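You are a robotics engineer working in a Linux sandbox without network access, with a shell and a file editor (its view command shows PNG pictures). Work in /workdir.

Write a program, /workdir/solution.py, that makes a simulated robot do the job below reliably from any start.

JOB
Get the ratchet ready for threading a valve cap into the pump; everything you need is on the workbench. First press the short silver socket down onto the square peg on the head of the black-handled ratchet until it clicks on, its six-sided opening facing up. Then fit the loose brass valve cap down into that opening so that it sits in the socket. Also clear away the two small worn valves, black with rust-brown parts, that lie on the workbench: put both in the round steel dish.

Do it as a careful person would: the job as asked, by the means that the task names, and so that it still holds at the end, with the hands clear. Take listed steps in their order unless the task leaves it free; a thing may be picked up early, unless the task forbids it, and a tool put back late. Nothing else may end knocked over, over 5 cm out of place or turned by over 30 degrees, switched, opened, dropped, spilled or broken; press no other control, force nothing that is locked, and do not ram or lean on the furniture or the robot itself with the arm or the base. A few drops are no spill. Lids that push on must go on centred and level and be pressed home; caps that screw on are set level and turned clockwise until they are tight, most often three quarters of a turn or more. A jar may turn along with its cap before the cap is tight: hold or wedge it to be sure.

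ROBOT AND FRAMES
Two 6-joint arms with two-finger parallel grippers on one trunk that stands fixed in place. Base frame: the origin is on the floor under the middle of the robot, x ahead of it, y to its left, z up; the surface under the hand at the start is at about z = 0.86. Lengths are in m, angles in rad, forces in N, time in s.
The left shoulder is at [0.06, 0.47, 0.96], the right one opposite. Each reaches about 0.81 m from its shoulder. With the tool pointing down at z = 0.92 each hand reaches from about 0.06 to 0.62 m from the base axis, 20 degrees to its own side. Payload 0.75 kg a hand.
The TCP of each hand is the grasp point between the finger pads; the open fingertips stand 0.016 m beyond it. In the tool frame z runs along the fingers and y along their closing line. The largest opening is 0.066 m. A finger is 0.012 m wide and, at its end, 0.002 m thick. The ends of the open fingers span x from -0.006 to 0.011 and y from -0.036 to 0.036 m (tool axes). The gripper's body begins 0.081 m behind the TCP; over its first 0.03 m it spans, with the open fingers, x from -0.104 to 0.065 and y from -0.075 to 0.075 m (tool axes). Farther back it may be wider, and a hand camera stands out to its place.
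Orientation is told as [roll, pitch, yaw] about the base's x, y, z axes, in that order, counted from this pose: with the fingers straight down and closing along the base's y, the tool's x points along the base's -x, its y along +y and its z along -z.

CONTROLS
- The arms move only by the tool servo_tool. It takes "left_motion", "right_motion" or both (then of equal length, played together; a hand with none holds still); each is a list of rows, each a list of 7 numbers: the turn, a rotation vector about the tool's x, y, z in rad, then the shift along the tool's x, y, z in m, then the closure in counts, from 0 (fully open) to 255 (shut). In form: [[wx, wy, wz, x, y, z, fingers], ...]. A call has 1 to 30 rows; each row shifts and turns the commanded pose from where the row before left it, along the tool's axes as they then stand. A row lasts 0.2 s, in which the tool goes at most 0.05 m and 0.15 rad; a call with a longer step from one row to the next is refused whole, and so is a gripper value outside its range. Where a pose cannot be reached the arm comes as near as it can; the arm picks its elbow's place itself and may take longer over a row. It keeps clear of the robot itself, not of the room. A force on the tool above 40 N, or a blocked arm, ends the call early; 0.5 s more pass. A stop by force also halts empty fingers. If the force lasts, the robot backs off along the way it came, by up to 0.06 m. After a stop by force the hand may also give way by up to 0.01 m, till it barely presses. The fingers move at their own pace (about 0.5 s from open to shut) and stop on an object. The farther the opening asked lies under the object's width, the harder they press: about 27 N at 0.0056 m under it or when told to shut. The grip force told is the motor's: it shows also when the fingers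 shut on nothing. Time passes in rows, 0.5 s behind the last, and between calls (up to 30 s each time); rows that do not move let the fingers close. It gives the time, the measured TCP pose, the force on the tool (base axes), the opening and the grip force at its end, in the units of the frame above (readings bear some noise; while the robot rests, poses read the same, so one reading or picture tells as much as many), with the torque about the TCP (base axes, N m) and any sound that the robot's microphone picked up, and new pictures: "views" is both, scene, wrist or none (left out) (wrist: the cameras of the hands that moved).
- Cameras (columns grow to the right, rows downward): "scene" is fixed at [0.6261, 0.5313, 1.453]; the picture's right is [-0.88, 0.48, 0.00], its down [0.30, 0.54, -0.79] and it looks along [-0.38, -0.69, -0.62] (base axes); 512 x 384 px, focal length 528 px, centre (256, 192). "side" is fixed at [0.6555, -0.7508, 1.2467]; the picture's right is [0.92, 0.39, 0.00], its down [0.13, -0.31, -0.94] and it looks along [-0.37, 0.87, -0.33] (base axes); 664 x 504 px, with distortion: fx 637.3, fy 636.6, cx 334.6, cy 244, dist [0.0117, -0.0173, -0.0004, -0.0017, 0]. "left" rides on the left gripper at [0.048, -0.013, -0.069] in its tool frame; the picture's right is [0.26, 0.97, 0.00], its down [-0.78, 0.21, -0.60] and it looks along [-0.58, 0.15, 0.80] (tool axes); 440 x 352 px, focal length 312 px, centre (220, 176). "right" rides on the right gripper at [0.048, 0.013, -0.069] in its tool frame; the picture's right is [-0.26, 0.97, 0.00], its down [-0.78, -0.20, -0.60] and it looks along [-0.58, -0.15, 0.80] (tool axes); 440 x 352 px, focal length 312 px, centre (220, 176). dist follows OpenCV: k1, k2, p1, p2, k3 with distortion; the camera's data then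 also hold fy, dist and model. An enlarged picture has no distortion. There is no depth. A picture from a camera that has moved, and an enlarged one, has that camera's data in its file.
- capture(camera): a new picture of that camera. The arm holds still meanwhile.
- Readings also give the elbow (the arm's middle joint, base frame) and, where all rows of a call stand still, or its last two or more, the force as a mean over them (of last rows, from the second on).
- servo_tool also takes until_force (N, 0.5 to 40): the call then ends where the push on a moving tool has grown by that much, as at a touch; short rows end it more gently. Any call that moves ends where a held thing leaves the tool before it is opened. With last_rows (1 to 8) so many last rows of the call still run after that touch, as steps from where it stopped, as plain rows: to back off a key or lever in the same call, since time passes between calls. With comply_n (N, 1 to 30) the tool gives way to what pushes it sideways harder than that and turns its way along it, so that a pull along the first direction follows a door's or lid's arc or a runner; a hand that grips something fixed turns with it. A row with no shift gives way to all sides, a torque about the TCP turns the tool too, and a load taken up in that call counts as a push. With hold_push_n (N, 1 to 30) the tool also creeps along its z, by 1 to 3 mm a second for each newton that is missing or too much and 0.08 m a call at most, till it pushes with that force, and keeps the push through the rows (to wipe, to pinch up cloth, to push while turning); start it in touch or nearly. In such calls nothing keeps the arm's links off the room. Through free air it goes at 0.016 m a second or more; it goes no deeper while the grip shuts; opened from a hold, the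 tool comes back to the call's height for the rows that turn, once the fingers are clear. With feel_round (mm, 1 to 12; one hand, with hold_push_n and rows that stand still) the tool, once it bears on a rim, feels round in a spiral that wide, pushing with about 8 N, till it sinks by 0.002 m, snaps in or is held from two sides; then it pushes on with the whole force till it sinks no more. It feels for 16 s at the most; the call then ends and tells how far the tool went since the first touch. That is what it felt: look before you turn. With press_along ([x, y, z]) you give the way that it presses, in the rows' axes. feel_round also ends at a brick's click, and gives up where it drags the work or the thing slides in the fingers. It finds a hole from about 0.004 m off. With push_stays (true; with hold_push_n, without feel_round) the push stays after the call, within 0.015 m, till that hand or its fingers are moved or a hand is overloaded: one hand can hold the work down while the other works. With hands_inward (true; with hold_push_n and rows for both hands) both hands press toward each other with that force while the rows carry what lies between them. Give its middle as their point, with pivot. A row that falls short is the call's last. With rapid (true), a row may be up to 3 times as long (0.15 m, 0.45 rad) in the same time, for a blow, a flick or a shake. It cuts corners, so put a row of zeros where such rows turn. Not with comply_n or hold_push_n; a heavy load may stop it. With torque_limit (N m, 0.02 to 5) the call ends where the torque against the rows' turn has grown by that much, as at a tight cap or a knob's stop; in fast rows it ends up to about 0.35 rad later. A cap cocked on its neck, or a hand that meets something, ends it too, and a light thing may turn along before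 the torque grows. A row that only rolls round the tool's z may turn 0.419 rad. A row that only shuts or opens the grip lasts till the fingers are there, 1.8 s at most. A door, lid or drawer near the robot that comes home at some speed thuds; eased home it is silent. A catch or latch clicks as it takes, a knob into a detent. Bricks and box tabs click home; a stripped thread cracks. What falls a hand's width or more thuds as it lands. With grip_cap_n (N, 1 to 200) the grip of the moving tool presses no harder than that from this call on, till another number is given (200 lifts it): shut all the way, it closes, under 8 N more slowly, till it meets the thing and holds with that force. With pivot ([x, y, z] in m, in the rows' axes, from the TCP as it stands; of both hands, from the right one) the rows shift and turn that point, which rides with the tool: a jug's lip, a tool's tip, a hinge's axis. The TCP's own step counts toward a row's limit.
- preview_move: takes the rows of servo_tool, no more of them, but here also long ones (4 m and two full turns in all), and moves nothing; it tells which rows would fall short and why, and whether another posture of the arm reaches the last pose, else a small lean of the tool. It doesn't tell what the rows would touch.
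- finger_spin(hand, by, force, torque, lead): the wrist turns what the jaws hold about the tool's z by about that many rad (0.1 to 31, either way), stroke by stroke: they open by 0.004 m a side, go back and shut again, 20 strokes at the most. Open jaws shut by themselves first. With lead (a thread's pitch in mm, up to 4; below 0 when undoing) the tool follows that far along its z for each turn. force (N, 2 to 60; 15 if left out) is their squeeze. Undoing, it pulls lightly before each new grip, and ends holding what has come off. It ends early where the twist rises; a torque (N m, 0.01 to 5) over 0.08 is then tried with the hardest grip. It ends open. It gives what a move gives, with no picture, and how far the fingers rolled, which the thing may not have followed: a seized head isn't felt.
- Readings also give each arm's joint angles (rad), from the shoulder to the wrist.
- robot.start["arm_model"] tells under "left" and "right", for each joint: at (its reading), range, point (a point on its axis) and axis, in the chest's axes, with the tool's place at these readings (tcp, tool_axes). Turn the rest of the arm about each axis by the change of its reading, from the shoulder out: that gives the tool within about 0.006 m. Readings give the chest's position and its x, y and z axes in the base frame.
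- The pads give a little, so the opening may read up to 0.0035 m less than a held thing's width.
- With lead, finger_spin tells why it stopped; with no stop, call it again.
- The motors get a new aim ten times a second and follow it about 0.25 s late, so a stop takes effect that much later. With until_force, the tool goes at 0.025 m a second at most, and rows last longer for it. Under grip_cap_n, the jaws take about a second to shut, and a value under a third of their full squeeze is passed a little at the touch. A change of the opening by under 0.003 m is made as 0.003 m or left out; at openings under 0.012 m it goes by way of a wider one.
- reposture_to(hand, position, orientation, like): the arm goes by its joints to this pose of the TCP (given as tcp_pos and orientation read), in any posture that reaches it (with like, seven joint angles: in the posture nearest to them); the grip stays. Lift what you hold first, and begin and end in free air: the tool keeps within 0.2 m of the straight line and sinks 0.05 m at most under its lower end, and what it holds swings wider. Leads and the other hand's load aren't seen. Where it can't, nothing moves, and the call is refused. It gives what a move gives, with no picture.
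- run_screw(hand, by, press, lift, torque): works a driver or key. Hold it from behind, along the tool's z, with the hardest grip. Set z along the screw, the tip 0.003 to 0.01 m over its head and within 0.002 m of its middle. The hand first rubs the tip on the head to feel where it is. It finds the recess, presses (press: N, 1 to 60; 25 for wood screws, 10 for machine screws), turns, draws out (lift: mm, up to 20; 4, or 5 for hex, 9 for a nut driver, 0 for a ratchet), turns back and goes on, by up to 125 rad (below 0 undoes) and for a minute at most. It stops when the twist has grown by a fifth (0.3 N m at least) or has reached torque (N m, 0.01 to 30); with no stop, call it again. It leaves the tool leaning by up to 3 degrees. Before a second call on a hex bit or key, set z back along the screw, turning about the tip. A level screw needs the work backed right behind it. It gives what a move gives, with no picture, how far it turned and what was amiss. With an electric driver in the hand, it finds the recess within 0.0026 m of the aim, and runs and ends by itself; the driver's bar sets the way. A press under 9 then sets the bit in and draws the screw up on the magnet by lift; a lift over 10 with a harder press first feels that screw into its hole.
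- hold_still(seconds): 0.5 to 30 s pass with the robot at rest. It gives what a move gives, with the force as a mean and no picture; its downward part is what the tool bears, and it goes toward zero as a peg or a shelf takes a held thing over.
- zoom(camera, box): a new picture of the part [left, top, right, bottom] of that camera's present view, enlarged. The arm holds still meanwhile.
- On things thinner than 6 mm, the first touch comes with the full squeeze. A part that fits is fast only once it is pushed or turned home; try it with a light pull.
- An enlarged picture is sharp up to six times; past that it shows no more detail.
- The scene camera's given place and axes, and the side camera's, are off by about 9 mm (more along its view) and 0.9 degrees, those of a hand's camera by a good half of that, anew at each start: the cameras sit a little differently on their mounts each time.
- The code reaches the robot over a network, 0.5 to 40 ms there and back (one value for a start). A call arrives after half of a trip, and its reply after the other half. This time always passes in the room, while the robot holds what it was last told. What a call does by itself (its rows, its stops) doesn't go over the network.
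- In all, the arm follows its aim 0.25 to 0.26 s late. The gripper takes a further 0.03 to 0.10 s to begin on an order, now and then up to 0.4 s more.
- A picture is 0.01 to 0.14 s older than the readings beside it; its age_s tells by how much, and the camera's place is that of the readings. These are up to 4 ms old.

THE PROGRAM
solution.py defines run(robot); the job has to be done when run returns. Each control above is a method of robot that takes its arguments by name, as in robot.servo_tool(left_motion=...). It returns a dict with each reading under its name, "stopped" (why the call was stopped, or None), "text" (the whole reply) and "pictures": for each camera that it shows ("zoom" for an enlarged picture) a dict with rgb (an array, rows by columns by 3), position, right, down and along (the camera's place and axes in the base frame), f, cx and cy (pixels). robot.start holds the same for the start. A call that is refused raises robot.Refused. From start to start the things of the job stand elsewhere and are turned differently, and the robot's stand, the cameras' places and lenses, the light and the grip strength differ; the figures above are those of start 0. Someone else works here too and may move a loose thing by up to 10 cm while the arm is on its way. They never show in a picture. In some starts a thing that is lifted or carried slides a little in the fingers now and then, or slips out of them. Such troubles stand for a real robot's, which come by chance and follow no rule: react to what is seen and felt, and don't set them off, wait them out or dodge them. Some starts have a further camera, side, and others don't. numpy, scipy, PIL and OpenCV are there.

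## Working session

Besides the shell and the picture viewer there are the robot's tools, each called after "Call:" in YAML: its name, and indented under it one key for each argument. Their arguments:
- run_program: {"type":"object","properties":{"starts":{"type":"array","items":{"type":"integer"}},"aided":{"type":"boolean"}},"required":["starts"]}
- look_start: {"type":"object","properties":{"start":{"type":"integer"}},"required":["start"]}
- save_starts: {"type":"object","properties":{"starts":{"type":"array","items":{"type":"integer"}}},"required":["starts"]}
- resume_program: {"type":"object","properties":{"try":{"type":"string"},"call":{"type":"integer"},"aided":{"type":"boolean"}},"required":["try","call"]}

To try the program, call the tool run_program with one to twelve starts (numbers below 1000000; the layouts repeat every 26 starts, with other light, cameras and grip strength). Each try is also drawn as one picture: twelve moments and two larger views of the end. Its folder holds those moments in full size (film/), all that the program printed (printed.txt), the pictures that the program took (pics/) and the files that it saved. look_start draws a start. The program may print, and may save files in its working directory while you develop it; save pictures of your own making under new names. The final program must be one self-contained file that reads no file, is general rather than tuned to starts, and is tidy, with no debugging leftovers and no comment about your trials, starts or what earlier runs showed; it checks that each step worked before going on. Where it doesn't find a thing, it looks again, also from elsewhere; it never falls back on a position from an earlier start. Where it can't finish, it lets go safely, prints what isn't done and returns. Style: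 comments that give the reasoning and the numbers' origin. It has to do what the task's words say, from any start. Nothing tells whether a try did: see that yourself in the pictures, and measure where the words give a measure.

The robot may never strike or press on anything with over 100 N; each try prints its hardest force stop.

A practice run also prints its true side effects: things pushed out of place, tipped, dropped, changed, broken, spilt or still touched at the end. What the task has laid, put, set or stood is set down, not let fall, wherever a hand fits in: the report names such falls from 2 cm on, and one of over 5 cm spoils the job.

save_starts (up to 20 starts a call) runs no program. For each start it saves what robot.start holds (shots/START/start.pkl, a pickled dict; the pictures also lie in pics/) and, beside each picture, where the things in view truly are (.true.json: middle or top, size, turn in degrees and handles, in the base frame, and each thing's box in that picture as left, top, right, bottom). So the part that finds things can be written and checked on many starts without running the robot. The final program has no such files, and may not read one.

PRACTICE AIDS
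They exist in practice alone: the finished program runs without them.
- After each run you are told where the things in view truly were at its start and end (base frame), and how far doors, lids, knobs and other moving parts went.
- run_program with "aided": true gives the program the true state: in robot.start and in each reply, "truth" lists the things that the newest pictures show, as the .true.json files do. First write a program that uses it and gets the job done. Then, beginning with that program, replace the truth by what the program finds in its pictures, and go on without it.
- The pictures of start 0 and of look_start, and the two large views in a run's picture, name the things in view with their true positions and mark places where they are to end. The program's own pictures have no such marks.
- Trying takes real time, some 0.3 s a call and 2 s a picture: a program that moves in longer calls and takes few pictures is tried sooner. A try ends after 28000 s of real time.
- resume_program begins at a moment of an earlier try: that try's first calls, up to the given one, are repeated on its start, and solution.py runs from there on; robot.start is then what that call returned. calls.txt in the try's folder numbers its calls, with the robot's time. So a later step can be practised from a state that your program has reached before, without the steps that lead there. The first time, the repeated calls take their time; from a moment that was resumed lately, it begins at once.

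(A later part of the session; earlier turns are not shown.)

```bash
cd /workdir; cat > tools.py <<'E'
import json,glob,pickle,numpy as np
def truth(s):
    out={}
    for f in sorted(glob.glob(f'shots/{s}/pics/*.true.json')):
        for t in json.load(open(f))['things']:
            out[(t['name'],tuple(t['centre']))]=t
    return list(out.values())
def start(s): return pickle.load(open(f'shots/{s}/start.pkl','rb'))
E
python3 -c "
from tools import *
for s in range(40):
    st=start(s)
    print('==',s,list(st['pictures']),st['left_tcp_pos'],st['right_tcp_pos'],st['chest position'], st['pictures']['scene']['position'],st['pictures']['scene']['f'],st['pictures']['left']['f'],st['pictures']['left']['rgb'].shape)
    T=truth(s)
    for n in ['ratchet wrench drive','ratchet wrench','wrench socket','brass valve cap','worn valve','steel parts dish','wheel']:
        print('   ',n[-9:],[(t['centre'],t.get('yaw')) for t in T if t['name']==n],end='')
    print()
"
```

```text
== 0 ['scene', 'right', 'left', 'side'] [0.305, 0.1796, 1.0885] [0.2752, -0.0922, 1.0874] [0.0, 0.0, 0.9601] [0.6261 0.5313 1.453 ] 527.5 312.0 (352, 440, 3)
    nch drive [([0.36, 0.042, 0.887], None)]    et wrench [([0.36, 0.153, 0.874], -90.0)]    ch socket [([0.417, 0.13, 0.876], -42.0)]    valve cap [([0.516, 0.066, 0.873], -172.0)]    orn valve [([0.41, -0.048, 0.869], 50.0), ([0.412, 0.04, 0.869], -33.0)]    arts dish [([0.414, -0.218, 0.881], -31.0)]    wheel [([0.593, -0.084, 0.962], None)]
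== 1 ['scene', 'right', 'left', 'side'] [0.272, 0.1016, 1.0884] [0.3104, -0.1712, 1.0888] [0.0, -0.0001, 0.9601] [0.6708 0.1958 1.6032] 510.3 312.0 (352, 440, 3)
    nch drive [([0.31, -0.058, 0.887], None)]    et wrench [([0.31, 0.053, 0.874], -90.0)]    ch socket [([0.449, 0.008, 0.876], 50.0)]    valve cap [([0.459, 0.075, 0.873], -94.0)]    orn valve [([0.417, -0.053, 0.869], 163.0), ([0.471, -0.048, 0.869], -9.0)]    arts dish [([0.38, -0.228, 0.881], 1.0)]    wheel [([0.543, -0.184, 0.962], None)]
== 2 ['scene', 'right', 'left', 'side'] [0.2633, 0.122, 1.0882] [0.2826, -0.0656, 1.0879] [0.0001, -0.0001, 0.9599] [0.508  0.4278 1.7036] 495.0 312.0 (352, 440, 3)
    nch drive [([0.31, -0.008, 0.887], None)]    et wrench [([0.31, 0.103, 0.874], -90.0)]    ch socket [([0.46, 0.225, 0.876], -172.0)]    valve cap [([0.401, 0.074, 0.873], 63.0)]    orn valve [([0.343, -0.071, 0.869], 104.0), ([0.39, 0.117, 0.869], -7.0)]    arts dish [([0.436, -0.203, 0.881], -138.0)]    wheel [([0.543, -0.134, 0.962], None)]
== 3 ['scene', 'right', 'left', 'side'] [0.2764, 0.0884, 1.0878] [0.2684, -0.1102, 1.0879] [0.0, -0.0001, 0.9599] [-0.1447  0.3545  1.5286] 527.5 312.0 (352, 440, 3)
    nch drive [([0.31, -0.008, 0.887], None)]    et wrench [([0.31, 0.103, 0.874], -90.0)]    ch socket [([0.437, 0.114, 0.876], 17.0)]    valve cap [([0.47, -0.029, 0.873], 65.0)]    orn valve [([0.365, 0.052, 0.869], -133.0), ([0.413, -0.02, 0.869], 11.0)]    arts dish [([0.397, -0.202, 0.881], 42.0)]    wheel [([0.543, -0.134, 0.962], None)]
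== 4 ['scene', 'right', 'left', 'side'] [0.3051, 0.1819, 1.0885] [0.28, -0.0769, 1.0875] [0.0, 0.0001, 0.9599] [0.6338 0.4964 1.6114] 467.2 312.0 (352, 440, 3)
    nch drive [([0.36, 0.042, 0.887], None)]    et wrench [([0.36, 0.153, 0.874], -90.0)]    ch socket [([0.472, 0.291, 0.876], 92.0)]    valve cap [([0.508, 0.103, 0.873], 84.0)]    orn valve [([0.525, -0.084, 0.869], -170.0), ([0.39, -0.034, 0.869], -31.0)]    arts dish [([0.417, -0.189, 0.881], -3.0)]    wheel [([0.593, -0.084, 0.962], None)]
== 5 ['scene', 'right', 'left', 'side'] [0.3072, 0.1775, 1.1271] [0.2667, -0.1149, 1.088] [-0.0001, 0.0, 0.9601] [ 0.5382 -0.4202  1.6785] 444.4 312.0 (352, 440, 3)
    nch drive [([0.31, -0.008, 0.887], None)]    et wrench [([0.31, 0.103, 0.874], -90.0)]    ch socket [([0.457, 0.096, 0.876], -2.0)]    valve cap [([0.398, 0.214, 0.873], -8.0)]    orn valve [([0.384, -0.057, 0.869], 123.0), ([0.465, 0.005, 0.869], 157.0)]    arts dish [([0.375, -0.185, 0.881], 159.0)]    wheel [([0.543, -0.134, 0.962], None)]
== 6 ['scene', 'right', 'left', 'side'] [0.2584, 0.1322, 1.1309] [0.2809, -0.0717, 1.0874] [0.0, -0.0, 0.9599] [-0.1255  0.3793  1.5372] 527.5 312.0 (352, 440, 3)
    nch drive [([0.31, -0.008, 0.887], None)]    et wrench [([0.31, 0.103, 0.874], -90.0)]    ch socket [([0.372, 0.15, 0.876], -34.0)]    valve cap [([0.462, 0.072, 0.873], -1.0)]    orn valve [([0.297, -0.097, 0.869], 167.0), ([0.46, 0.137, 0.869], -102.0)]    arts dish [([0.326, -0.227, 0.881], 146.0)]    wheel [([0.543, -0.134, 0.962], None)]
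== 7 ['scene', 'right', 'left', 'side'] [0.3024, 0.1842, 1.0888] [0.268, -0.1111, 1.0887] [-0.0, 0.0001, 0.9599] [0.7791 0.098  1.7009] 464.4 312.0 (352, 440, 3)
    nch drive [([0.31, -0.008, 0.887], None)]    et wrench [([0.31, 0.103, 0.874], -90.0)]    ch socket [([0.424, 0.301, 0.876], -117.0)]    valve cap [([0.442, -0.011, 0.873], 18.0)]    orn valve [([0.366, 0.063, 0.869], -3.0), ([0.442, -0.085, 0.869], 3.0)]    arts dish [([0.303, -0.279, 0.881], -155.0)]    wheel [([0.543, -0.134, 0.962], None)]
== 8 ['scene', 'right', 'left', 'side'] [0.2632, 0.1224, 1.0882] [0.2833, -0.0628, 1.0876] [-0.0001, -0.0, 0.96] [0.3275 0.6173 1.6079] 505.2 312.0 (352, 440, 3)
    nch drive [([0.31, -0.008, 0.887], None)]    et wrench [([0.31, 0.103, 0.874], -90.0)]    ch socket [([0.278, 0.268, 0.876], -75.0)]    valve cap [([0.36, 0.13, 0.873], -162.0)]    orn valve [([0.472, -0.135, 0.869], 100.0), ([0.324, -0.05, 0.869], 168.0)]    arts dish [([0.417, -0.263, 0.881], 164.0)]    wheel [([0.543, -0.134, 0.962], None)]
== 9 ['scene', 'right', 'left', 'side'] [0.3483, 0.2326, 1.0887] [0.2848, -0.0556, 1.0871] [-0.0, 0.0001, 0.9599] [-0.1792  0.2751  1.7054] 527.5 312.0 (352, 440, 3)
    nch drive [([0.31, -0.008, 0.887], None)]    et wrench [([0.31, 0.103, 0.874], -90.0)]    ch socket [([0.444, 0.261, 0.876], -19.0)]    valve cap [([0.377, 0.239, 0.873], 103.0)]    orn valve [([0.351, -0.058, 0.869], 100.0), ([0.352, 0.006, 0.869], 0.0)]    arts dish [([0.363, -0.315, 0.881], 36.0)]    wheel [([0.543, -0.134, 0.962], None)]
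== 10 ['scene', 'right', 'left', 'side'] [0.2607, 0.1281, 1.0888] [0.2815, -0.0716, 1.0874] [-0.0001, 0.0, 0.9601] [0.7022 0.4541 1.5658] 492.1 312.0 (352, 440, 3)
    nch drive [([0.36, -0.008, 0.887], None)]    et wrench [([0.36, 0.103, 0.874], -90.0)]    ch socket [([0.465, 0.257, 0.876], -17.0)]    valve cap [([0.462, 0.153, 0.873], -117.0)]    orn valve [([0.404, -0.031, 0.869], 98.0), ([0.467, 0.111, 0.869], 93.0)]    arts dish [([0.349, -0.284, 0.881], 73.0)]    wheel [([0.593, -0.134, 0.962], None)]
== 11 ['scene', 'right', 'left', 'side'] [0.307, 0.1778, 1.0883] [0.272, -0.1005, 1.1183] [-0.0, -0.0001, 0.9602] [0.5595 0.56   1.5869] 527.5 312.0 (352, 440, 3)
    nch drive [([0.31, -0.008, 0.887], None)]    et wrench [([0.31, 0.103, 0.874], -90.0)]    ch socket [([0.36, 0.286, 0.876], 55.0)]    valve cap [([0.376, 0.002, 0.873], -141.0)]    orn valve [([0.385, -0.06, 0.869], -68.0), ([0.448, 0.052, 0.869], 144.0)]    arts dish [([0.363, -0.256, 0.881], 23.0)]    wheel [([0.543, -0.134, 0.962], None)]
== 12 ['scene', 'right', 'left', 'side'] [0.2665, 0.1153, 1.0884] [0.2621, -0.1248, 1.0883] [0.0001, -0.0001, 0.9599] [ 0.6512 -0.5823  1.5482] 429.0 312.0 (352, 440, 3)
    nch drive [([0.31, -0.008, 0.887], None)]    et wrench [([0.31, 0.103, 0.874], -90.0)]    ch socket [([0.456, 0.062, 0.876], 134.0)]    valve cap [([0.385, 0.221, 0.873], -74.0)]    orn valve [([0.373, -0.088, 0.869], -151.0), ([0.434, -0.048, 0.869], -35.0)]    arts dish [([0.398, -0.243, 0.881], 163.0)]    wheel [([0.543, -0.134, 0.962], None)]
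== 13 ['scene', 'right', 'left', 'side'] [0.2574, 0.1337, 1.129] [0.276, -0.0893, 1.0876] [-0.0001, 0.0001, 0.96] [0.6973 0.2443 1.6808] 455.9 312.0 (352, 440, 3)
    nch drive [([0.36, -0.008, 0.887], None)]    et wrench [([0.36, 0.103, 0.874], -90.0)]    ch socket [([0.431, 0.244, 0.876], 149.0)]    valve cap [([0.527, 0.161, 0.873], -147.0)]    orn valve [([0.363, -0.077, 0.869], 117.0), ([0.457, 0.126, 0.869], 106.0)]    arts dish [([0.371, -0.21, 0.881], 102.0)]    wheel [([0.593, -0.134, 0.962], None)]
== 14 ['scene', 'right', 'left', 'side'] [0.3112, 0.1696, 1.1144] [0.2691, -0.1074, 1.0886] [-0.0, 0.0, 0.9601] [0.8051 0.3731 1.5373] 487.9 312.0 (352, 440, 3)
    nch drive [([0.36, -0.058, 0.887], None)]    et wrench [([0.36, 0.053, 0.874], -90.0)]    ch socket [([0.464, 0.228, 0.876], 162.0)]    valve cap [([0.406, 0.122, 0.873], -155.0)]    orn valve [([0.423, 0.002, 0.869], -144.0), ([0.312, -0.059, 0.869], -55.0)]    arts dish [([0.38, -0.317, 0.881], -41.0)]    wheel [([0.593, -0.184, 0.962], None)]
== 15 ['scene', 'right', 'left', 'side'] [0.2669, 0.1139, 1.0884] [0.2627, -0.123, 1.0881] [-0.0001, -0.0002, 0.96] [ 0.277  -0.715   1.4937] 417.6 312.0 (352, 440, 3)
    nch drive [([0.31, -0.008, 0.887], None)]    et wrench [([0.31, 0.103, 0.874], -90.0)]    ch socket [([0.44, 0.198, 0.876], 20.0)]    valve cap [([0.428, -0.033, 0.873], 89.0)]    orn valve [([0.47, -0.029, 0.869], -70.0), ([0.357, 0.053, 0.869], -74.0)]    arts dish [([0.314, -0.249, 0.881], -13.0)]    wheel [([0.543, -0.134, 0.962], None)]
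== 16 ['scene', 'right', 'left', 'side'] [0.2761, 0.0892, 1.0878] [0.262, -0.1245, 1.0884] [-0.0002, -0.0001, 0.96] [0.8033 0.1255 1.656 ] 527.5 312.0 (352, 440, 3)
    nch drive [([0.31, -0.008, 0.887], None)]    et wrench [([0.31, 0.103, 0.874], -90.0)]    ch socket [([0.442, 0.043, 0.876], 62.0)]    valve cap [([0.399, 0.227, 0.873], 101.0)]    orn valve [([0.304, -0.082, 0.869], 170.0), ([0.362, 0.006, 0.869], 140.0)]    arts dish [([0.426, -0.219, 0.881], -5.0)]    wheel [([0.543, -0.134, 0.962], None)]
== 17 ['scene', 'right', 'left', 'side'] [0.4005, 0.4096, 1.0888] [0.2896, -0.0194, 1.0869] [-0.0, -0.0, 0.9602] [ 0.2548 -0.6729  1.4847] 446.3 312.0 (352, 440, 3)
    nch drive [([0.31, 0.042, 0.887], None)]    et wrench [([0.31, 0.153, 0.874], -90.0)]    ch socket [([0.403, 0.342, 0.876], 80.0)]    valve cap [([0.451, 0.26, 0.873], -89.0)]    orn valve [([0.36, 0.088, 0.869], -22.0), ([0.456, 0.126, 0.869], 38.0)]    arts dish [([0.436, -0.154, 0.881], 142.0)]    wheel [([0.543, -0.084, 0.962], None)]
== 18 ['scene', 'right', 'left', 'side'] [0.3068, 0.177, 1.0884] [0.2735, -0.0966, 1.0875] [-0.0, 0.0001, 0.9599] [0.7224 0.5578 1.8949] 527.5 312.0 (352, 440, 3)
    nch drive [([0.31, 0.042, 0.887], None)]    et wrench [([0.31, 0.153, 0.874], -90.0)]    ch socket [([0.46, 0.183, 0.876], -49.0)]    valve cap [([0.472, 0.064, 0.873], 81.0)]    orn valve [([0.419, 0.04, 0.869], -172.0), ([0.361, -0.005, 0.869], -57.0)]    arts dish [([0.365, -0.173, 0.881], 127.0)]    wheel [([0.543, -0.084, 0.962], None)]
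== 19 ['scene', 'right', 'left', 'side'] [0.3112, 0.1703, 1.0879] [0.2645, -0.1188, 1.0878] [-0.0, -0.0001, 0.9601] [0.6326 0.3026 1.6786] 482.3 312.0 (352, 440, 3)
    nch drive [([0.31, -0.008, 0.887], None)]    et wrench [([0.31, 0.103, 0.874], -90.0)]    ch socket [([0.466, 0.21, 0.876], -14.0)]    valve cap [([0.429, 0.041, 0.873], -12.0)]    orn valve [([0.473, -0.13, 0.869], 72.0), ([0.384, -0.062, 0.869], 30.0)]    arts dish [([0.345, -0.262, 0.881], -8.0)]    wheel [([0.543, -0.134, 0.962], None)]
== 20 ['scene', 'right', 'left', 'side'] [0.3102, 0.1726, 1.1248] [0.2716, -0.1023, 1.1282] [0.0, 0.0002, 0.9598] [ 0.648  -0.557   1.5789] 375.5 312.0 (352, 440, 3)
    nch drive [([0.36, -0.008, 0.887], None)]    et wrench [([0.36, 0.103, 0.874], -90.0)]    ch socket [([0.455, 0.291, 0.876], 114.0)]    valve cap [([0.516, 0.031, 0.873], 122.0)]    orn valve [([0.415, -0.06, 0.869], 129.0), ([0.529, -0.103, 0.869], 37.0)]    arts dish [([0.448, -0.234, 0.881], 3.0)]    wheel [([0.593, -0.134, 0.962], None)]
== 21 ['scene', 'right', 'left', 'side'] [0.3148, 0.1636, 1.0876] [0.2788, -0.0796, 1.0879] [-0.0001, -0.0001, 0.96] [0.3555 0.5851 1.5401] 527.5 312.0 (352, 440, 3)
    nch drive [([0.36, 0.042, 0.887], None)]    et wrench [([0.36, 0.153, 0.874], -90.0)]    ch socket [([0.493, 0.191, 0.876], 174.0)]    valve cap [([0.493, 0.053, 0.873], 128.0)]    orn valve [([0.44, 0.01, 0.869], -163.0), ([0.403, 0.198, 0.869], -106.0)]    arts dish [([0.447, -0.213, 0.881], 129.0)]    wheel [([0.593, -0.084, 0.962], None)]
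== 22 ['scene', 'right', 'left', 'side'] [0.3019, 0.1865, 1.0886] [0.2891, -0.0261, 1.0873] [-0.0, 0.0, 0.96] [0.7389 0.1574 1.7137] 527.5 312.0 (352, 440, 3)
    nch drive [([0.31, 0.042, 0.887], None)]    et wrench [([0.31, 0.153, 0.874], -90.0)]    ch socket [([0.454, 0.32, 0.876], 170.0)]    valve cap [([0.4, 0.127, 0.873], 115.0)]    orn valve [([0.462, -0.016, 0.869], -5.0), ([0.371, 0.014, 0.869], 49.0)]    arts dish [([0.42, -0.137, 0.881], -92.0)]    wheel [([0.543, -0.084, 0.962], None)]
== 23 ['scene', 'right', 'left', 'side'] [0.314, 0.164, 1.0883] [0.2783, -0.0818, 1.0878] [-0.0, -0.0001, 0.9599] [0.864  0.4646 1.9212] 527.5 312.0 (352, 440, 3)
    nch drive [([0.31, 0.042, 0.887], None)]    et wrench [([0.31, 0.153, 0.874], -90.0)]    ch socket [([0.45, 0.259, 0.876], 136.0)]    valve cap [([0.408, 0.141, 0.873], 46.0)]    orn valve [([0.416, -0.054, 0.869], -34.0), ([0.427, 0.055, 0.869], -44.0)]    arts dish [([0.33, -0.217, 0.881], 140.0)]    wheel [([0.543, -0.084, 0.962], None)]
== 24 ['scene', 'right', 'left', 'side'] [0.299, 0.1907, 1.1252] [0.276, -0.0882, 1.0877] [0.0, -0.0001, 0.96] [-0.2051  0.3478  1.5392] 527.5 312.0 (352, 440, 3)
    nch drive [([0.31, -0.008, 0.887], None)]    et wrench [([0.31, 0.103, 0.874], -90.0)]    ch socket [([0.428, 0.183, 0.876], 0.0)]    valve cap [([0.418, 0.093, 0.873], -50.0)]    orn valve [([0.37, 0.028, 0.869], -122.0), ([0.474, 0.028, 0.869], 38.0)]    arts dish [([0.421, -0.208, 0.881], -76.0)]    wheel [([0.543, -0.134, 0.962], None)]
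== 25 ['scene', 'right', 'left', 'side'] [0.344, 0.2389, 1.0888] [0.289, -0.028, 1.0867] [0.0001, 0.0001, 0.9599] [0.6367 0.6166 1.4814] 527.5 312.0 (352, 440, 3)
    nch drive [([0.31, 0.042, 0.887], None)]    et wrench [([0.31, 0.153, 0.874], -90.0)]    ch socket [([0.397, 0.317, 0.876], -3.0)]    valve cap [([0.261, 0.199, 0.873], 66.0)]    orn valve [([0.454, 0.096, 0.869], 119.0), ([0.48, -0.045, 0.869], -164.0)]    arts dish [([0.35, -0.109, 0.881], -43.0)]    wheel [([0.543, -0.084, 0.962], None)]
== 26 ['scene', 'right', 'left', 'side'] [0.3098, 0.1716, 1.0886] [0.28, -0.0742, 1.0872] [0.0001, 0.0, 0.9601] [ 0.328  -0.951   1.7623] 527.5 312.0 (352, 440, 3)
    nch drive [([0.36, 0.042, 0.887], None)]    et wrench [([0.36, 0.153, 0.874], -90.0)]    ch socket [([0.417, 0.13, 0.876], -42.0)]    valve cap [([0.516, 0.066, 0.873], -172.0)]    orn valve [([0.41, -0.048, 0.869], 50.0), ([0.412, 0.04, 0.869], -33.0)]    arts dish [([0.414, -0.218, 0.881], -31.0)]    wheel [([0.593, -0.084, 0.962], None)]
== 27 ['scene', 'right', 'left', 'side'] [0.2803, 0.0765, 1.1206] [0.3037, -0.1824, 1.089] [-0.0, -0.0001, 0.96] [ 0.6385 -0.5716  1.4989] 456.3 312.0 (352, 440, 3)
    nch drive [([0.31, -0.058, 0.887], None)]    et wrench [([0.31, 0.053, 0.874], -90.0)]    ch socket [([0.449, 0.008, 0.876], 50.0)]    valve cap [([0.459, 0.075, 0.873], -94.0)]    orn valve [([0.417, -0.053, 0.869], 163.0), ([0.471, -0.048, 0.869], -9.0)]    arts dish [([0.38, -0.228, 0.881], 1.0)]    wheel [([0.543, -0.184, 0.962], None)]
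== 28 ['scene', 'right', 'left', 'side'] [0.3045, 0.1815, 1.1223] [0.2825, -0.0653, 1.0879] [-0.0001, -0.0003, 0.96] [0.5699 0.5012 1.6203] 494.4 312.0 (352, 440, 3)
    nch drive [([0.31, -0.008, 0.887], None)]    et wrench [([0.31, 0.103, 0.874], -90.0)]    ch socket [([0.46, 0.225, 0.876], -172.0)]    valve cap [([0.401, 0.074, 0.873], 63.0)]    orn valve [([0.343, -0.071, 0.869], 104.0), ([0.39, 0.117, 0.869], -7.0)]    arts dish [([0.436, -0.203, 0.881], -138.0)]    wheel [([0.543, -0.134, 0.962], None)]
== 29 ['scene', 'right', 'left', 'side'] [0.2607, 0.1269, 1.0883] [0.2715, -0.1021, 1.0874] [-0.0, -0.0, 0.9599] [ 0.6347 -0.6341  1.4755] 429.1 312.0 (352, 440, 3)
    nch drive [([0.31, -0.008, 0.887], None)]    et wrench [([0.31, 0.103, 0.874], -90.0)]    ch socket [([0.437, 0.114, 0.876], 17.0)]    valve cap [([0.47, -0.029, 0.873], 65.0)]    orn valve [([0.365, 0.052, 0.869], -133.0), ([0.413, -0.02, 0.869], 11.0)]    arts dish [([0.397, -0.202, 0.881], 42.0)]    wheel [([0.543, -0.134, 0.962], None)]
== 30 ['scene', 'right', 'left', 'side'] [0.2998, 0.1902, 1.1137] [0.2752, -0.0925, 1.0876] [-0.0001, -0.0001, 0.96] [0.6439 0.5404 1.5653] 472.2 312.0 (352, 440, 3)
    nch drive [([0.36, 0.042, 0.887], None)]    et wrench [([0.36, 0.153, 0.874], -90.0)]    ch socket [([0.472, 0.291, 0.876], 92.0)]    valve cap [([0.508, 0.103, 0.873], 84.0)]    orn valve [([0.525, -0.084, 0.869], -170.0), ([0.39, -0.034, 0.869], -31.0)]    arts dish [([0.417, -0.189, 0.881], -3.0)]    wheel [([0.593, -0.084, 0.962], None)]
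== 31 ['scene', 'right', 'left', 'side'] [0.3077, 0.1768, 1.1145] [0.2781, -0.0813, 1.0874] [0.0002, 0.0002, 0.9599] [-0.149   0.3776  1.5851] 527.5 312.0 (352, 440, 3)
    nch drive [([0.31, -0.008, 0.887], None)]    et wrench [([0.31, 0.103, 0.874], -90.0)]    ch socket [([0.457, 0.096, 0.876], -2.0)]    valve cap [([0.398, 0.214, 0.873], -8.0)]    orn valve [([0.384, -0.057, 0.869], 123.0), ([0.465, 0.005, 0.869], 157.0)]    arts dish [([0.375, -0.185, 0.881], 159.0)]    wheel [([0.543, -0.134, 0.962], None)]
== 32 ['scene', 'right', 'left', 'side'] [0.3102, 0.1723, 1.1326] [0.2638, -0.1209, 1.0885] [0.0, 0.0, 0.9601] [0.5541 0.4318 1.5519] 521.3 312.0 (352, 440, 3)
    nch drive [([0.31, -0.008, 0.887], None)]    et wrench [([0.31, 0.103, 0.874], -90.0)]    ch socket [([0.372, 0.15, 0.876], -34.0)]    valve cap [([0.462, 0.072, 0.873], -1.0)]    orn valve [([0.297, -0.097, 0.869], 168.0), ([0.46, 0.137, 0.869], -102.0)]    arts dish [([0.326, -0.227, 0.881], 146.0)]    wheel [([0.543, -0.134, 0.962], None)]
== 33 ['scene', 'right', 'left', 'side'] [0.263, 0.1225, 1.0884] [0.2731, -0.099, 1.1222] [-0.0001, 0.0, 0.9601] [0.8173 0.0951 1.6692] 527.5 312.0 (352, 440, 3)
    nch drive [([0.31, -0.008, 0.887], None)]    et wrench [([0.31, 0.103, 0.874], -90.0)]    ch socket [([0.424, 0.301, 0.876], -117.0)]    valve cap [([0.442, -0.011, 0.873], 18.0)]    orn valve [([0.366, 0.063, 0.869], -3.0), ([0.442, -0.085, 0.869], 3.0)]    arts dish [([0.303, -0.279, 0.881], -155.0)]    wheel [([0.543, -0.134, 0.962], None)]
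== 34 ['scene', 'right', 'left', 'side'] [0.2602, 0.1289, 1.0881] [0.2793, -0.0789, 1.0873] [-0.0, 0.0001, 0.9601] [0.6566 0.5999 1.4859] 507.4 312.0 (352, 440, 3)
    nch drive [([0.31, -0.008, 0.887], None)]    et wrench [([0.31, 0.103, 0.874], -90.0)]    ch socket [([0.278, 0.268, 0.876], -75.0)]    valve cap [([0.36, 0.13, 0.873], -162.0)]    orn valve [([0.472, -0.135, 0.869], 99.0), ([0.324, -0.05, 0.869], 168.0)]    arts dish [([0.417, -0.263, 0.881], 164.0)]    wheel [([0.543, -0.134, 0.962], None)]
== 35 ['scene', 'right', 'left', 'side'] [0.3466, 0.2348, 1.089] [0.2866, -0.046, 1.0872] [-0.0, 0.0, 0.9598] [-0.1981  0.2842  1.6874] 527.5 312.0 (352, 440, 3)
    nch drive [([0.31, -0.008, 0.887], None)]    et wrench [([0.31, 0.103, 0.874], -90.0)]    ch socket [([0.444, 0.261, 0.876], -19.0)]    valve cap [([0.377, 0.239, 0.873], 103.0)]    orn valve [([0.351, -0.058, 0.869], 100.0), ([0.352, 0.006, 0.869], 0.0)]    arts dish [([0.363, -0.315, 0.881], 36.0)]    wheel [([0.543, -0.134, 0.962], None)]
== 36 ['scene', 'right', 'left', 'side'] [0.3045, 0.1814, 1.0886] [0.2773, -0.0863, 1.0877] [0.0001, -0.0001, 0.9601] [0.8306 0.0202 1.678 ] 474.7 312.0 (352, 440, 3)
    nch drive [([0.36, -0.008, 0.887], None)]    et wrench [([0.36, 0.103, 0.874], -90.0)]    ch socket [([0.465, 0.257, 0.876], -17.0)]    valve cap [([0.462, 0.153, 0.873], -117.0)]    orn valve [([0.404, -0.031, 0.869], 98.0), ([0.467, 0.111, 0.869], 93.0)]    arts dish [([0.349, -0.284, 0.881], 73.0)]    wheel [([0.593, -0.134, 0.962], None)]
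== 37 ['scene', 'right', 'left', 'side'] [0.3125, 0.1675, 1.0883] [0.2802, -0.0767, 1.0872] [0.0, -0.0001, 0.9602] [0.7901 0.1191 1.6944] 527.5 312.0 (352, 440, 3)
    nch drive [([0.31, -0.008, 0.887], None)]    et wrench [([0.31, 0.103, 0.874], -90.0)]    ch socket [([0.36, 0.286, 0.876], 54.0)]    valve cap [([0.376, 0.002, 0.873], -141.0)]    orn valve [([0.385, -0.06, 0.869], -68.0), ([0.448, 0.052, 0.869], 144.0)]    arts dish [([0.363, -0.256, 0.881], 23.0)]    wheel [([0.543, -0.134, 0.962], None)]
== 38 ['scene', 'right', 'left', 'side'] [0.2684, 0.1103, 1.0883] [0.3086, -0.1747, 1.0884] [0.0002, -0.0002, 0.9599] [0.3531 0.84   1.8067] 527.5 312.0 (352, 440, 3)
    nch drive [([0.31, -0.008, 0.887], None)]    et wrench [([0.31, 0.103, 0.874], -90.0)]    ch socket [([0.456, 0.062, 0.876], 134.0)]    valve cap [([0.385, 0.221, 0.873], -74.0)]    orn valve [([0.373, -0.088, 0.869], -151.0), ([0.434, -0.048, 0.869], -35.0)]    arts dish [([0.398, -0.243, 0.881], 163.0)]    wheel [([0.543, -0.134, 0.962], None)]
== 39 ['scene', 'right', 'left', 'side'] [0.2946, 0.197, 1.1108] [0.2854, -0.0539, 1.0872] [0.0001, 0.0, 0.9601] [0.9525 0.6212 1.7375] 527.5 312.0 (352, 440, 3)
    nch drive [([0.36, -0.008, 0.887], None)]    et wrench [([0.36, 0.103, 0.874], -90.0)]    ch socket [([0.431, 0.244, 0.876], 149.0)]    valve cap [([0.527, 0.161, 0.873], -147.0)]    orn valve [([0.363, -0.077, 0.869], 117.0), ([0.457, 0.126, 0.869], 106.0)]    arts dish [([0.371, -0.21, 0.881], 102.0)]    wheel [([0.593, -0.134, 0.962], None)]
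```

```bash
cd /workdir; python3 -c "
from tools import *
from PIL import Image, ImageDraw
for k,rng in enumerate([range(0,12),range(12,24)]):
    W=Image.new('RGB',(512*4,384*3))
    for i,s in enumerate(rng):
        im=Image.fromarray(start(s)['pictures']['scene']['rgb']).resize((512,384))
        ImageDraw.Draw(im).text((5,5),str(s),fill=(255,255,0))
        W.paste(im,(512*(i%4),384*(i//4)))
    W.save(f'm_scene{k}.png')
"
```

```text
(no output)
```

View /workdir/m_scene0.png

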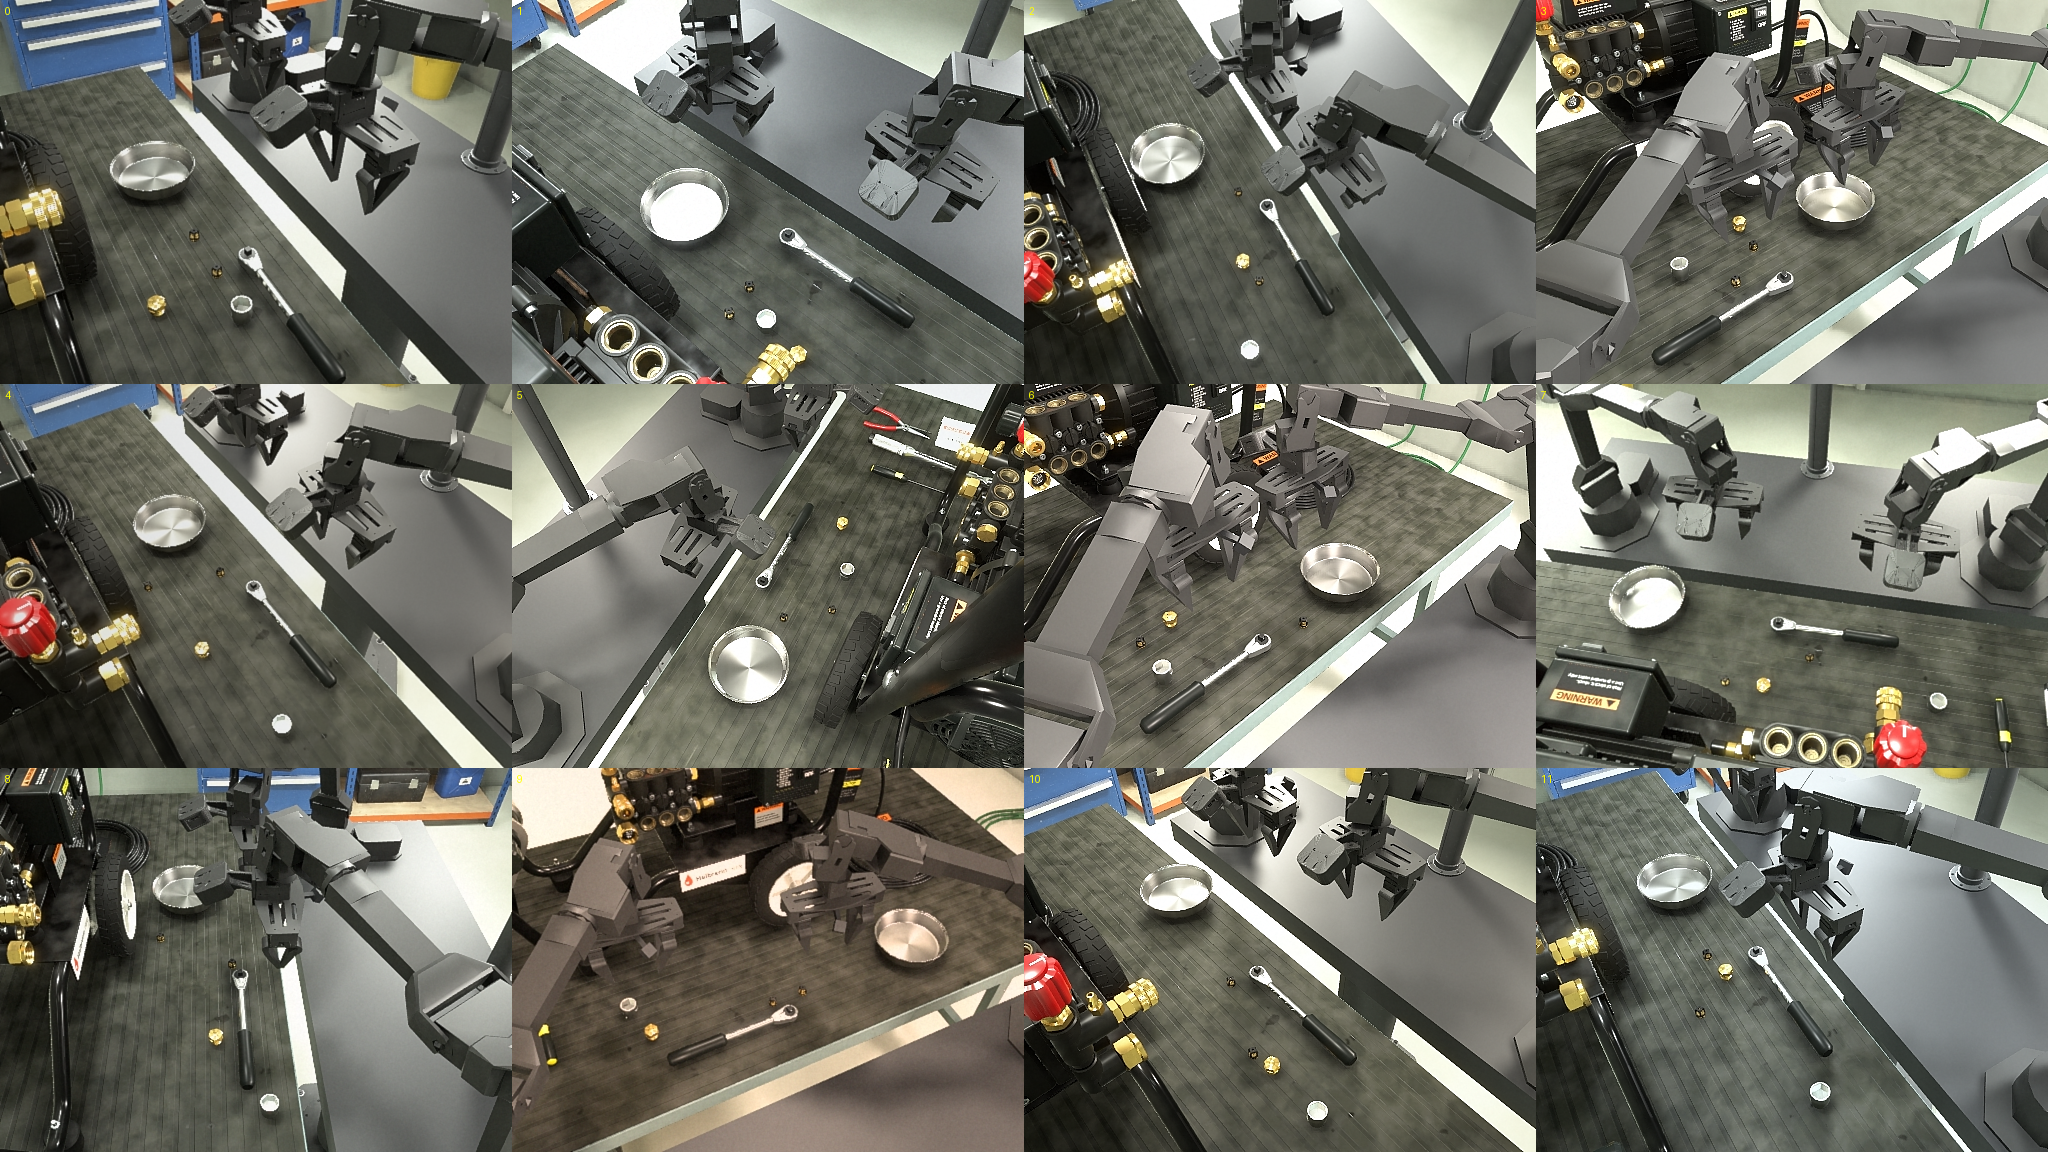

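```bash
cd /workdir; python3 -c "
from tools import *
from PIL import Image, ImageDraw
for k,rng in enumerate([range(0,8)]):
    W=Image.new('RGB',(440*4,352*4))
    for i,s in enumerate(rng):
      for j,c in enumerate(['right','left']):
        im=Image.fromarray(start(s)['pictures'][c]['rgb'])
        ImageDraw.Draw(im).text((5,5),str(s),fill=(255,255,0))
        W.paste(im,(440*((2*i+j)%4),352*((2*i+j)//4)))
    W.save(f'm_hand{k}.png')
"
```

```text
(no output)
```

View /workdir/m_hand0.png

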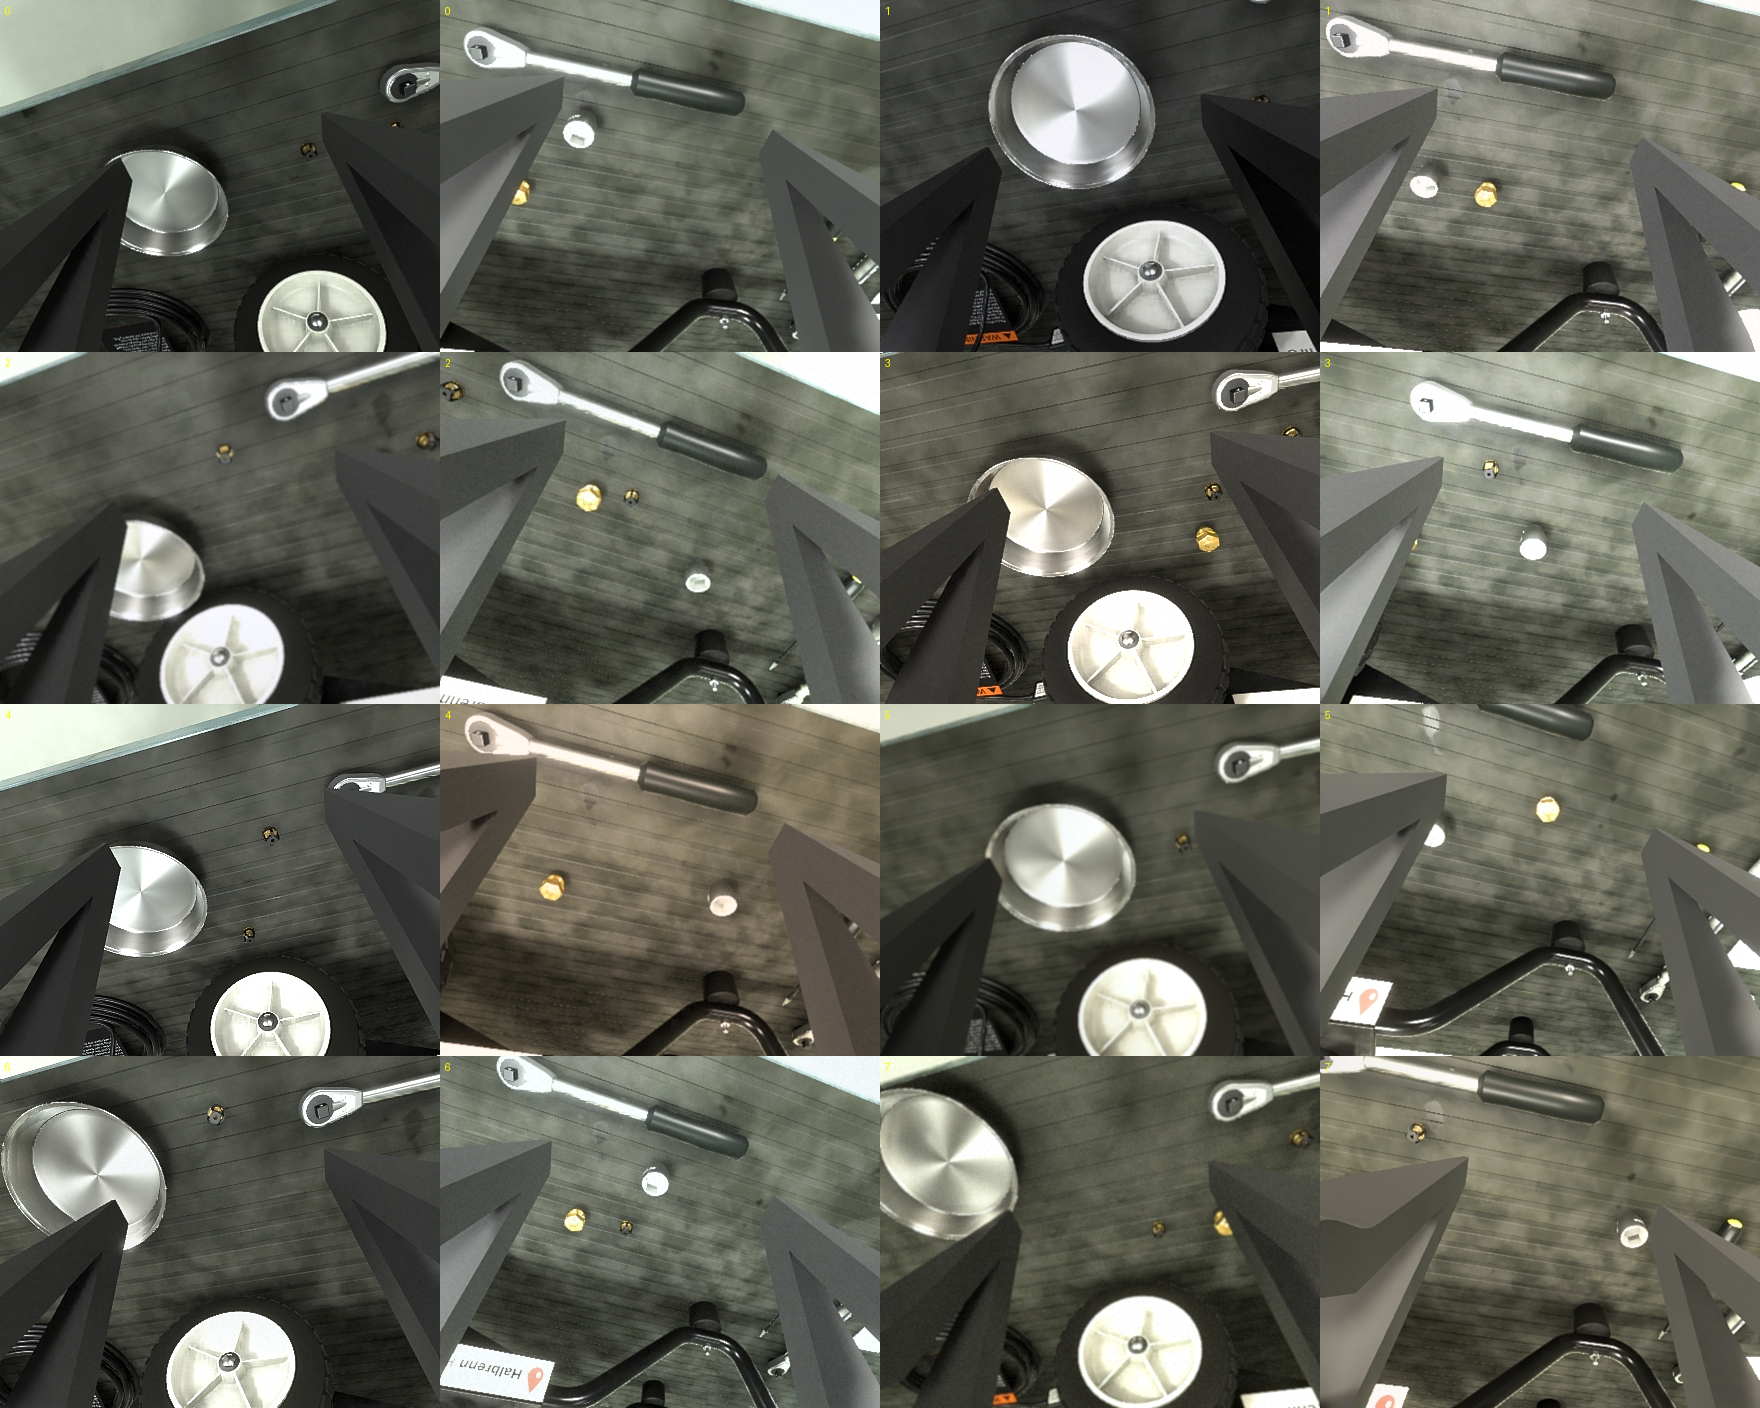

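```bash
cd /workdir; cat > solution.py <<'E'
import numpy as np, pickle
from PIL import Image
def proj(p,X):
    d=np.array(X)-p['position']
    z=d@p['along']
    return p['cx']+p['f']*(d@p['right'])/z, p['cy']+p['f']*(d@p['down'])/z
def run(robot):
    T=robot.start['truth']
    print(T if not isinstance(T,list) else [t['name'] for t in T])
    for cam in ['side','scene']:
        p=robot.start['pictures'][cam]
        for n in ['wrench socket','brass valve cap','ratchet wrench drive','worn valve']:
            t=[t for t in T if t['name']==n][0]
            u,v=proj(p,t['centre'])
            r=robot.zoom(camera=cam,box=[int(u-44),int(v-33),int(u+44),int(v+33)])
            z=r['pictures']['zoom']
            print(cam,n,z['rgb'].shape,z['f'],z['cx'],z['cy'],r['clock'])
    print(r['text'])
    print(r.keys())
E
```

```text
(no output)
```

Call:
run_program:
  starts: [0]
  aided: true

```text
start 0: the program crashed; ended at 0 s after 1 calls; force stops 0; side effects: none; picture: runs/003_start0/film.png
truly, at the start (base frame, m): ratchet wrench drive middle [0.36, 0.042, 0.887], turned to -0.0 degrees (shut 0.0, open 360.0); brass valve cap middle [0.516, 0.066, 0.873], turned -172.0 degrees; wrench socket middle [0.417, 0.13, 0.876], turned -42.0 degrees; worn valve middle [0.41, -0.048, 0.869], turned 50.0 degrees; steel parts dish middle [0.414, -0.218, 0.881], turned -31.0 degrees; worn valve middle [0.412, 0.04, 0.869], turned -33.0 degrees; ratchet wrench middle [0.36, 0.153, 0.874], turned -90.0 degrees; ratchet wrench reversing dial middle [0.36, 0.042, 0.863], turned to -0.0 degrees (shut 0.0, open 40.0); coupler sleeve middle [0.618, 0.218, 1.209], slid to -0.0 (shut 0.0, open 0.005); wheel middle [0.593, -0.084, 0.962], turned to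 -0.0 degrees (shut 0.0, open 360.0); off button middle [0.616, -0.112, 1.194], slid to -0.0 (shut 0.0, open 0.004); on button middle [0.616, -0.112, 1.214], slid to -0.0 (shut 0.0, open 0.004); flat screwdriver middle [0.552, 0.467, 0.87], turned 1.0 degrees; pressure knob middle [0.689, 0.218, 1.279], turned to 0.0 degrees (shut 0.0, open 330.0); warning tag middle [0.689, -0.256, 1.099], turned to -0.0 degrees (shut 0.0, open 80.0)
truly, at the end (base frame, m): ratchet wrench drive middle [0.36, 0.042, 0.887], turned to -0.0 degrees (shut 0.0, open 360.0); brass valve cap middle [0.516, 0.066, 0.873], turned -172.0 degrees; wrench socket middle [0.417, 0.13, 0.876], turned -42.0 degrees; worn valve middle [0.41, -0.048, 0.869], turned 50.0 degrees; steel parts dish middle [0.414, -0.218, 0.881], turned -31.0 degrees; worn valve middle [0.412, 0.04, 0.869], turned -33.0 degrees; ratchet wrench middle [0.36, 0.153, 0.874], turned -90.0 degrees; ratchet wrench reversing dial middle [0.36, 0.042, 0.863], turned to -0.0 degrees (shut 0.0, open 40.0); coupler sleeve middle [0.618, 0.218, 1.209], slid to -0.0 (shut 0.0, open 0.005); wheel middle [0.593, -0.084, 0.962], turned to -0.0 degrees (shut 0.0, open 360.0); off button middle [0.616, -0.112, 1.194], slid to -0.0 (shut 0.0, open 0.004); on button middle [0.616, -0.112, 1.214], slid to -0.0 (shut 0.0, open 0.004); flat screwdriver middle [0.552, 0.467, 0.87], turned 1.0 degrees; pressure knob middle [0.689, 0.218, 1.279], turned to 0.0 degrees (shut 0.0, open 330.0); warning tag middle [0.689, -0.256, 1.099], turned to -0.0 degrees (shut 0.0, open 80.0)
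truly, parts that move: ratchet wrench drive turns from 0 (shut) to 360 (open) degrees: -0 at the start, -0 to -0 on the way, -0 at the end; ratchet wrench reversing dial turns from 0 (shut) to 40 (open) degrees: -0 at the start, -0 to -0 on the way, -0 at the end; coupler sleeve slides from 0 (shut) to 5 (open) mm: -0 at the start, -0 to -0 on the way, -0 at the end; wheel turns from 0 (shut) to 360 (open) degrees: -0 at the start, -0 to -0 on the way, -0 at the end; off button slides from 0 (shut) to 4 (open) mm: -0 at the start, -0 to -0 on the way, -0 at the end; on button slides from 0 (shut) to 4 (open) mm: -0 at the start, -0 to -0 on the way, -0 at the end; pressure knob turns from 0 (shut) to 330 (open) degrees: 0 at the start, 0 to 0 on the way, 0 at the end; warning tag turns from 0 (shut) to 80 (open) degrees: -0 at the start, -0 to -0 on the way, -0 at the end
['ratchet wrench drive', 'brass valve cap', 'wrench socket', 'worn valve', 'steel parts dish', 'worn valve', 'ratchet wrench', 'ratchet wrench reversing dial', 'coupler sleeve', 'wheel', 'off button', 'on button', 'flat screwdriver', 'pressure knob', 'warning tag']
Traceback (most recent call last):
  File "solution.py", line 17, in run
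    print(cam,n,z['rgb'].shape,z['f'],z['cx'],z['cy'],r['clock'])
                                                      ~^^^^^^^^^
KeyError: 'clock'
```

```bash
cd /workdir; sed -i "s/,r\['clock'\])/)/" solution.py; ls -R runs/003_start0; cat runs/003_start0/calls.txt
```

```text
runs/003_start0:
calls.txt
film
film.png
pics
printed.txt
solution.py

runs/003_start0/film:
00_0s.png
01_0s.png
02_0s.png
03_0s.png
04_0s.png
05_0s.png
06_0s.png
07_0s.png
08_0s.png
09_0s.png
10_0s.png
11_0s.png

runs/003_start0/pics:
000_left.json
000_left.png
000_right.json
000_right.png
000_scene.json
000_scene.png
000_side.json
000_side.png
001_zoom.json
001_zoom.png
1 0.0 s zoom
```

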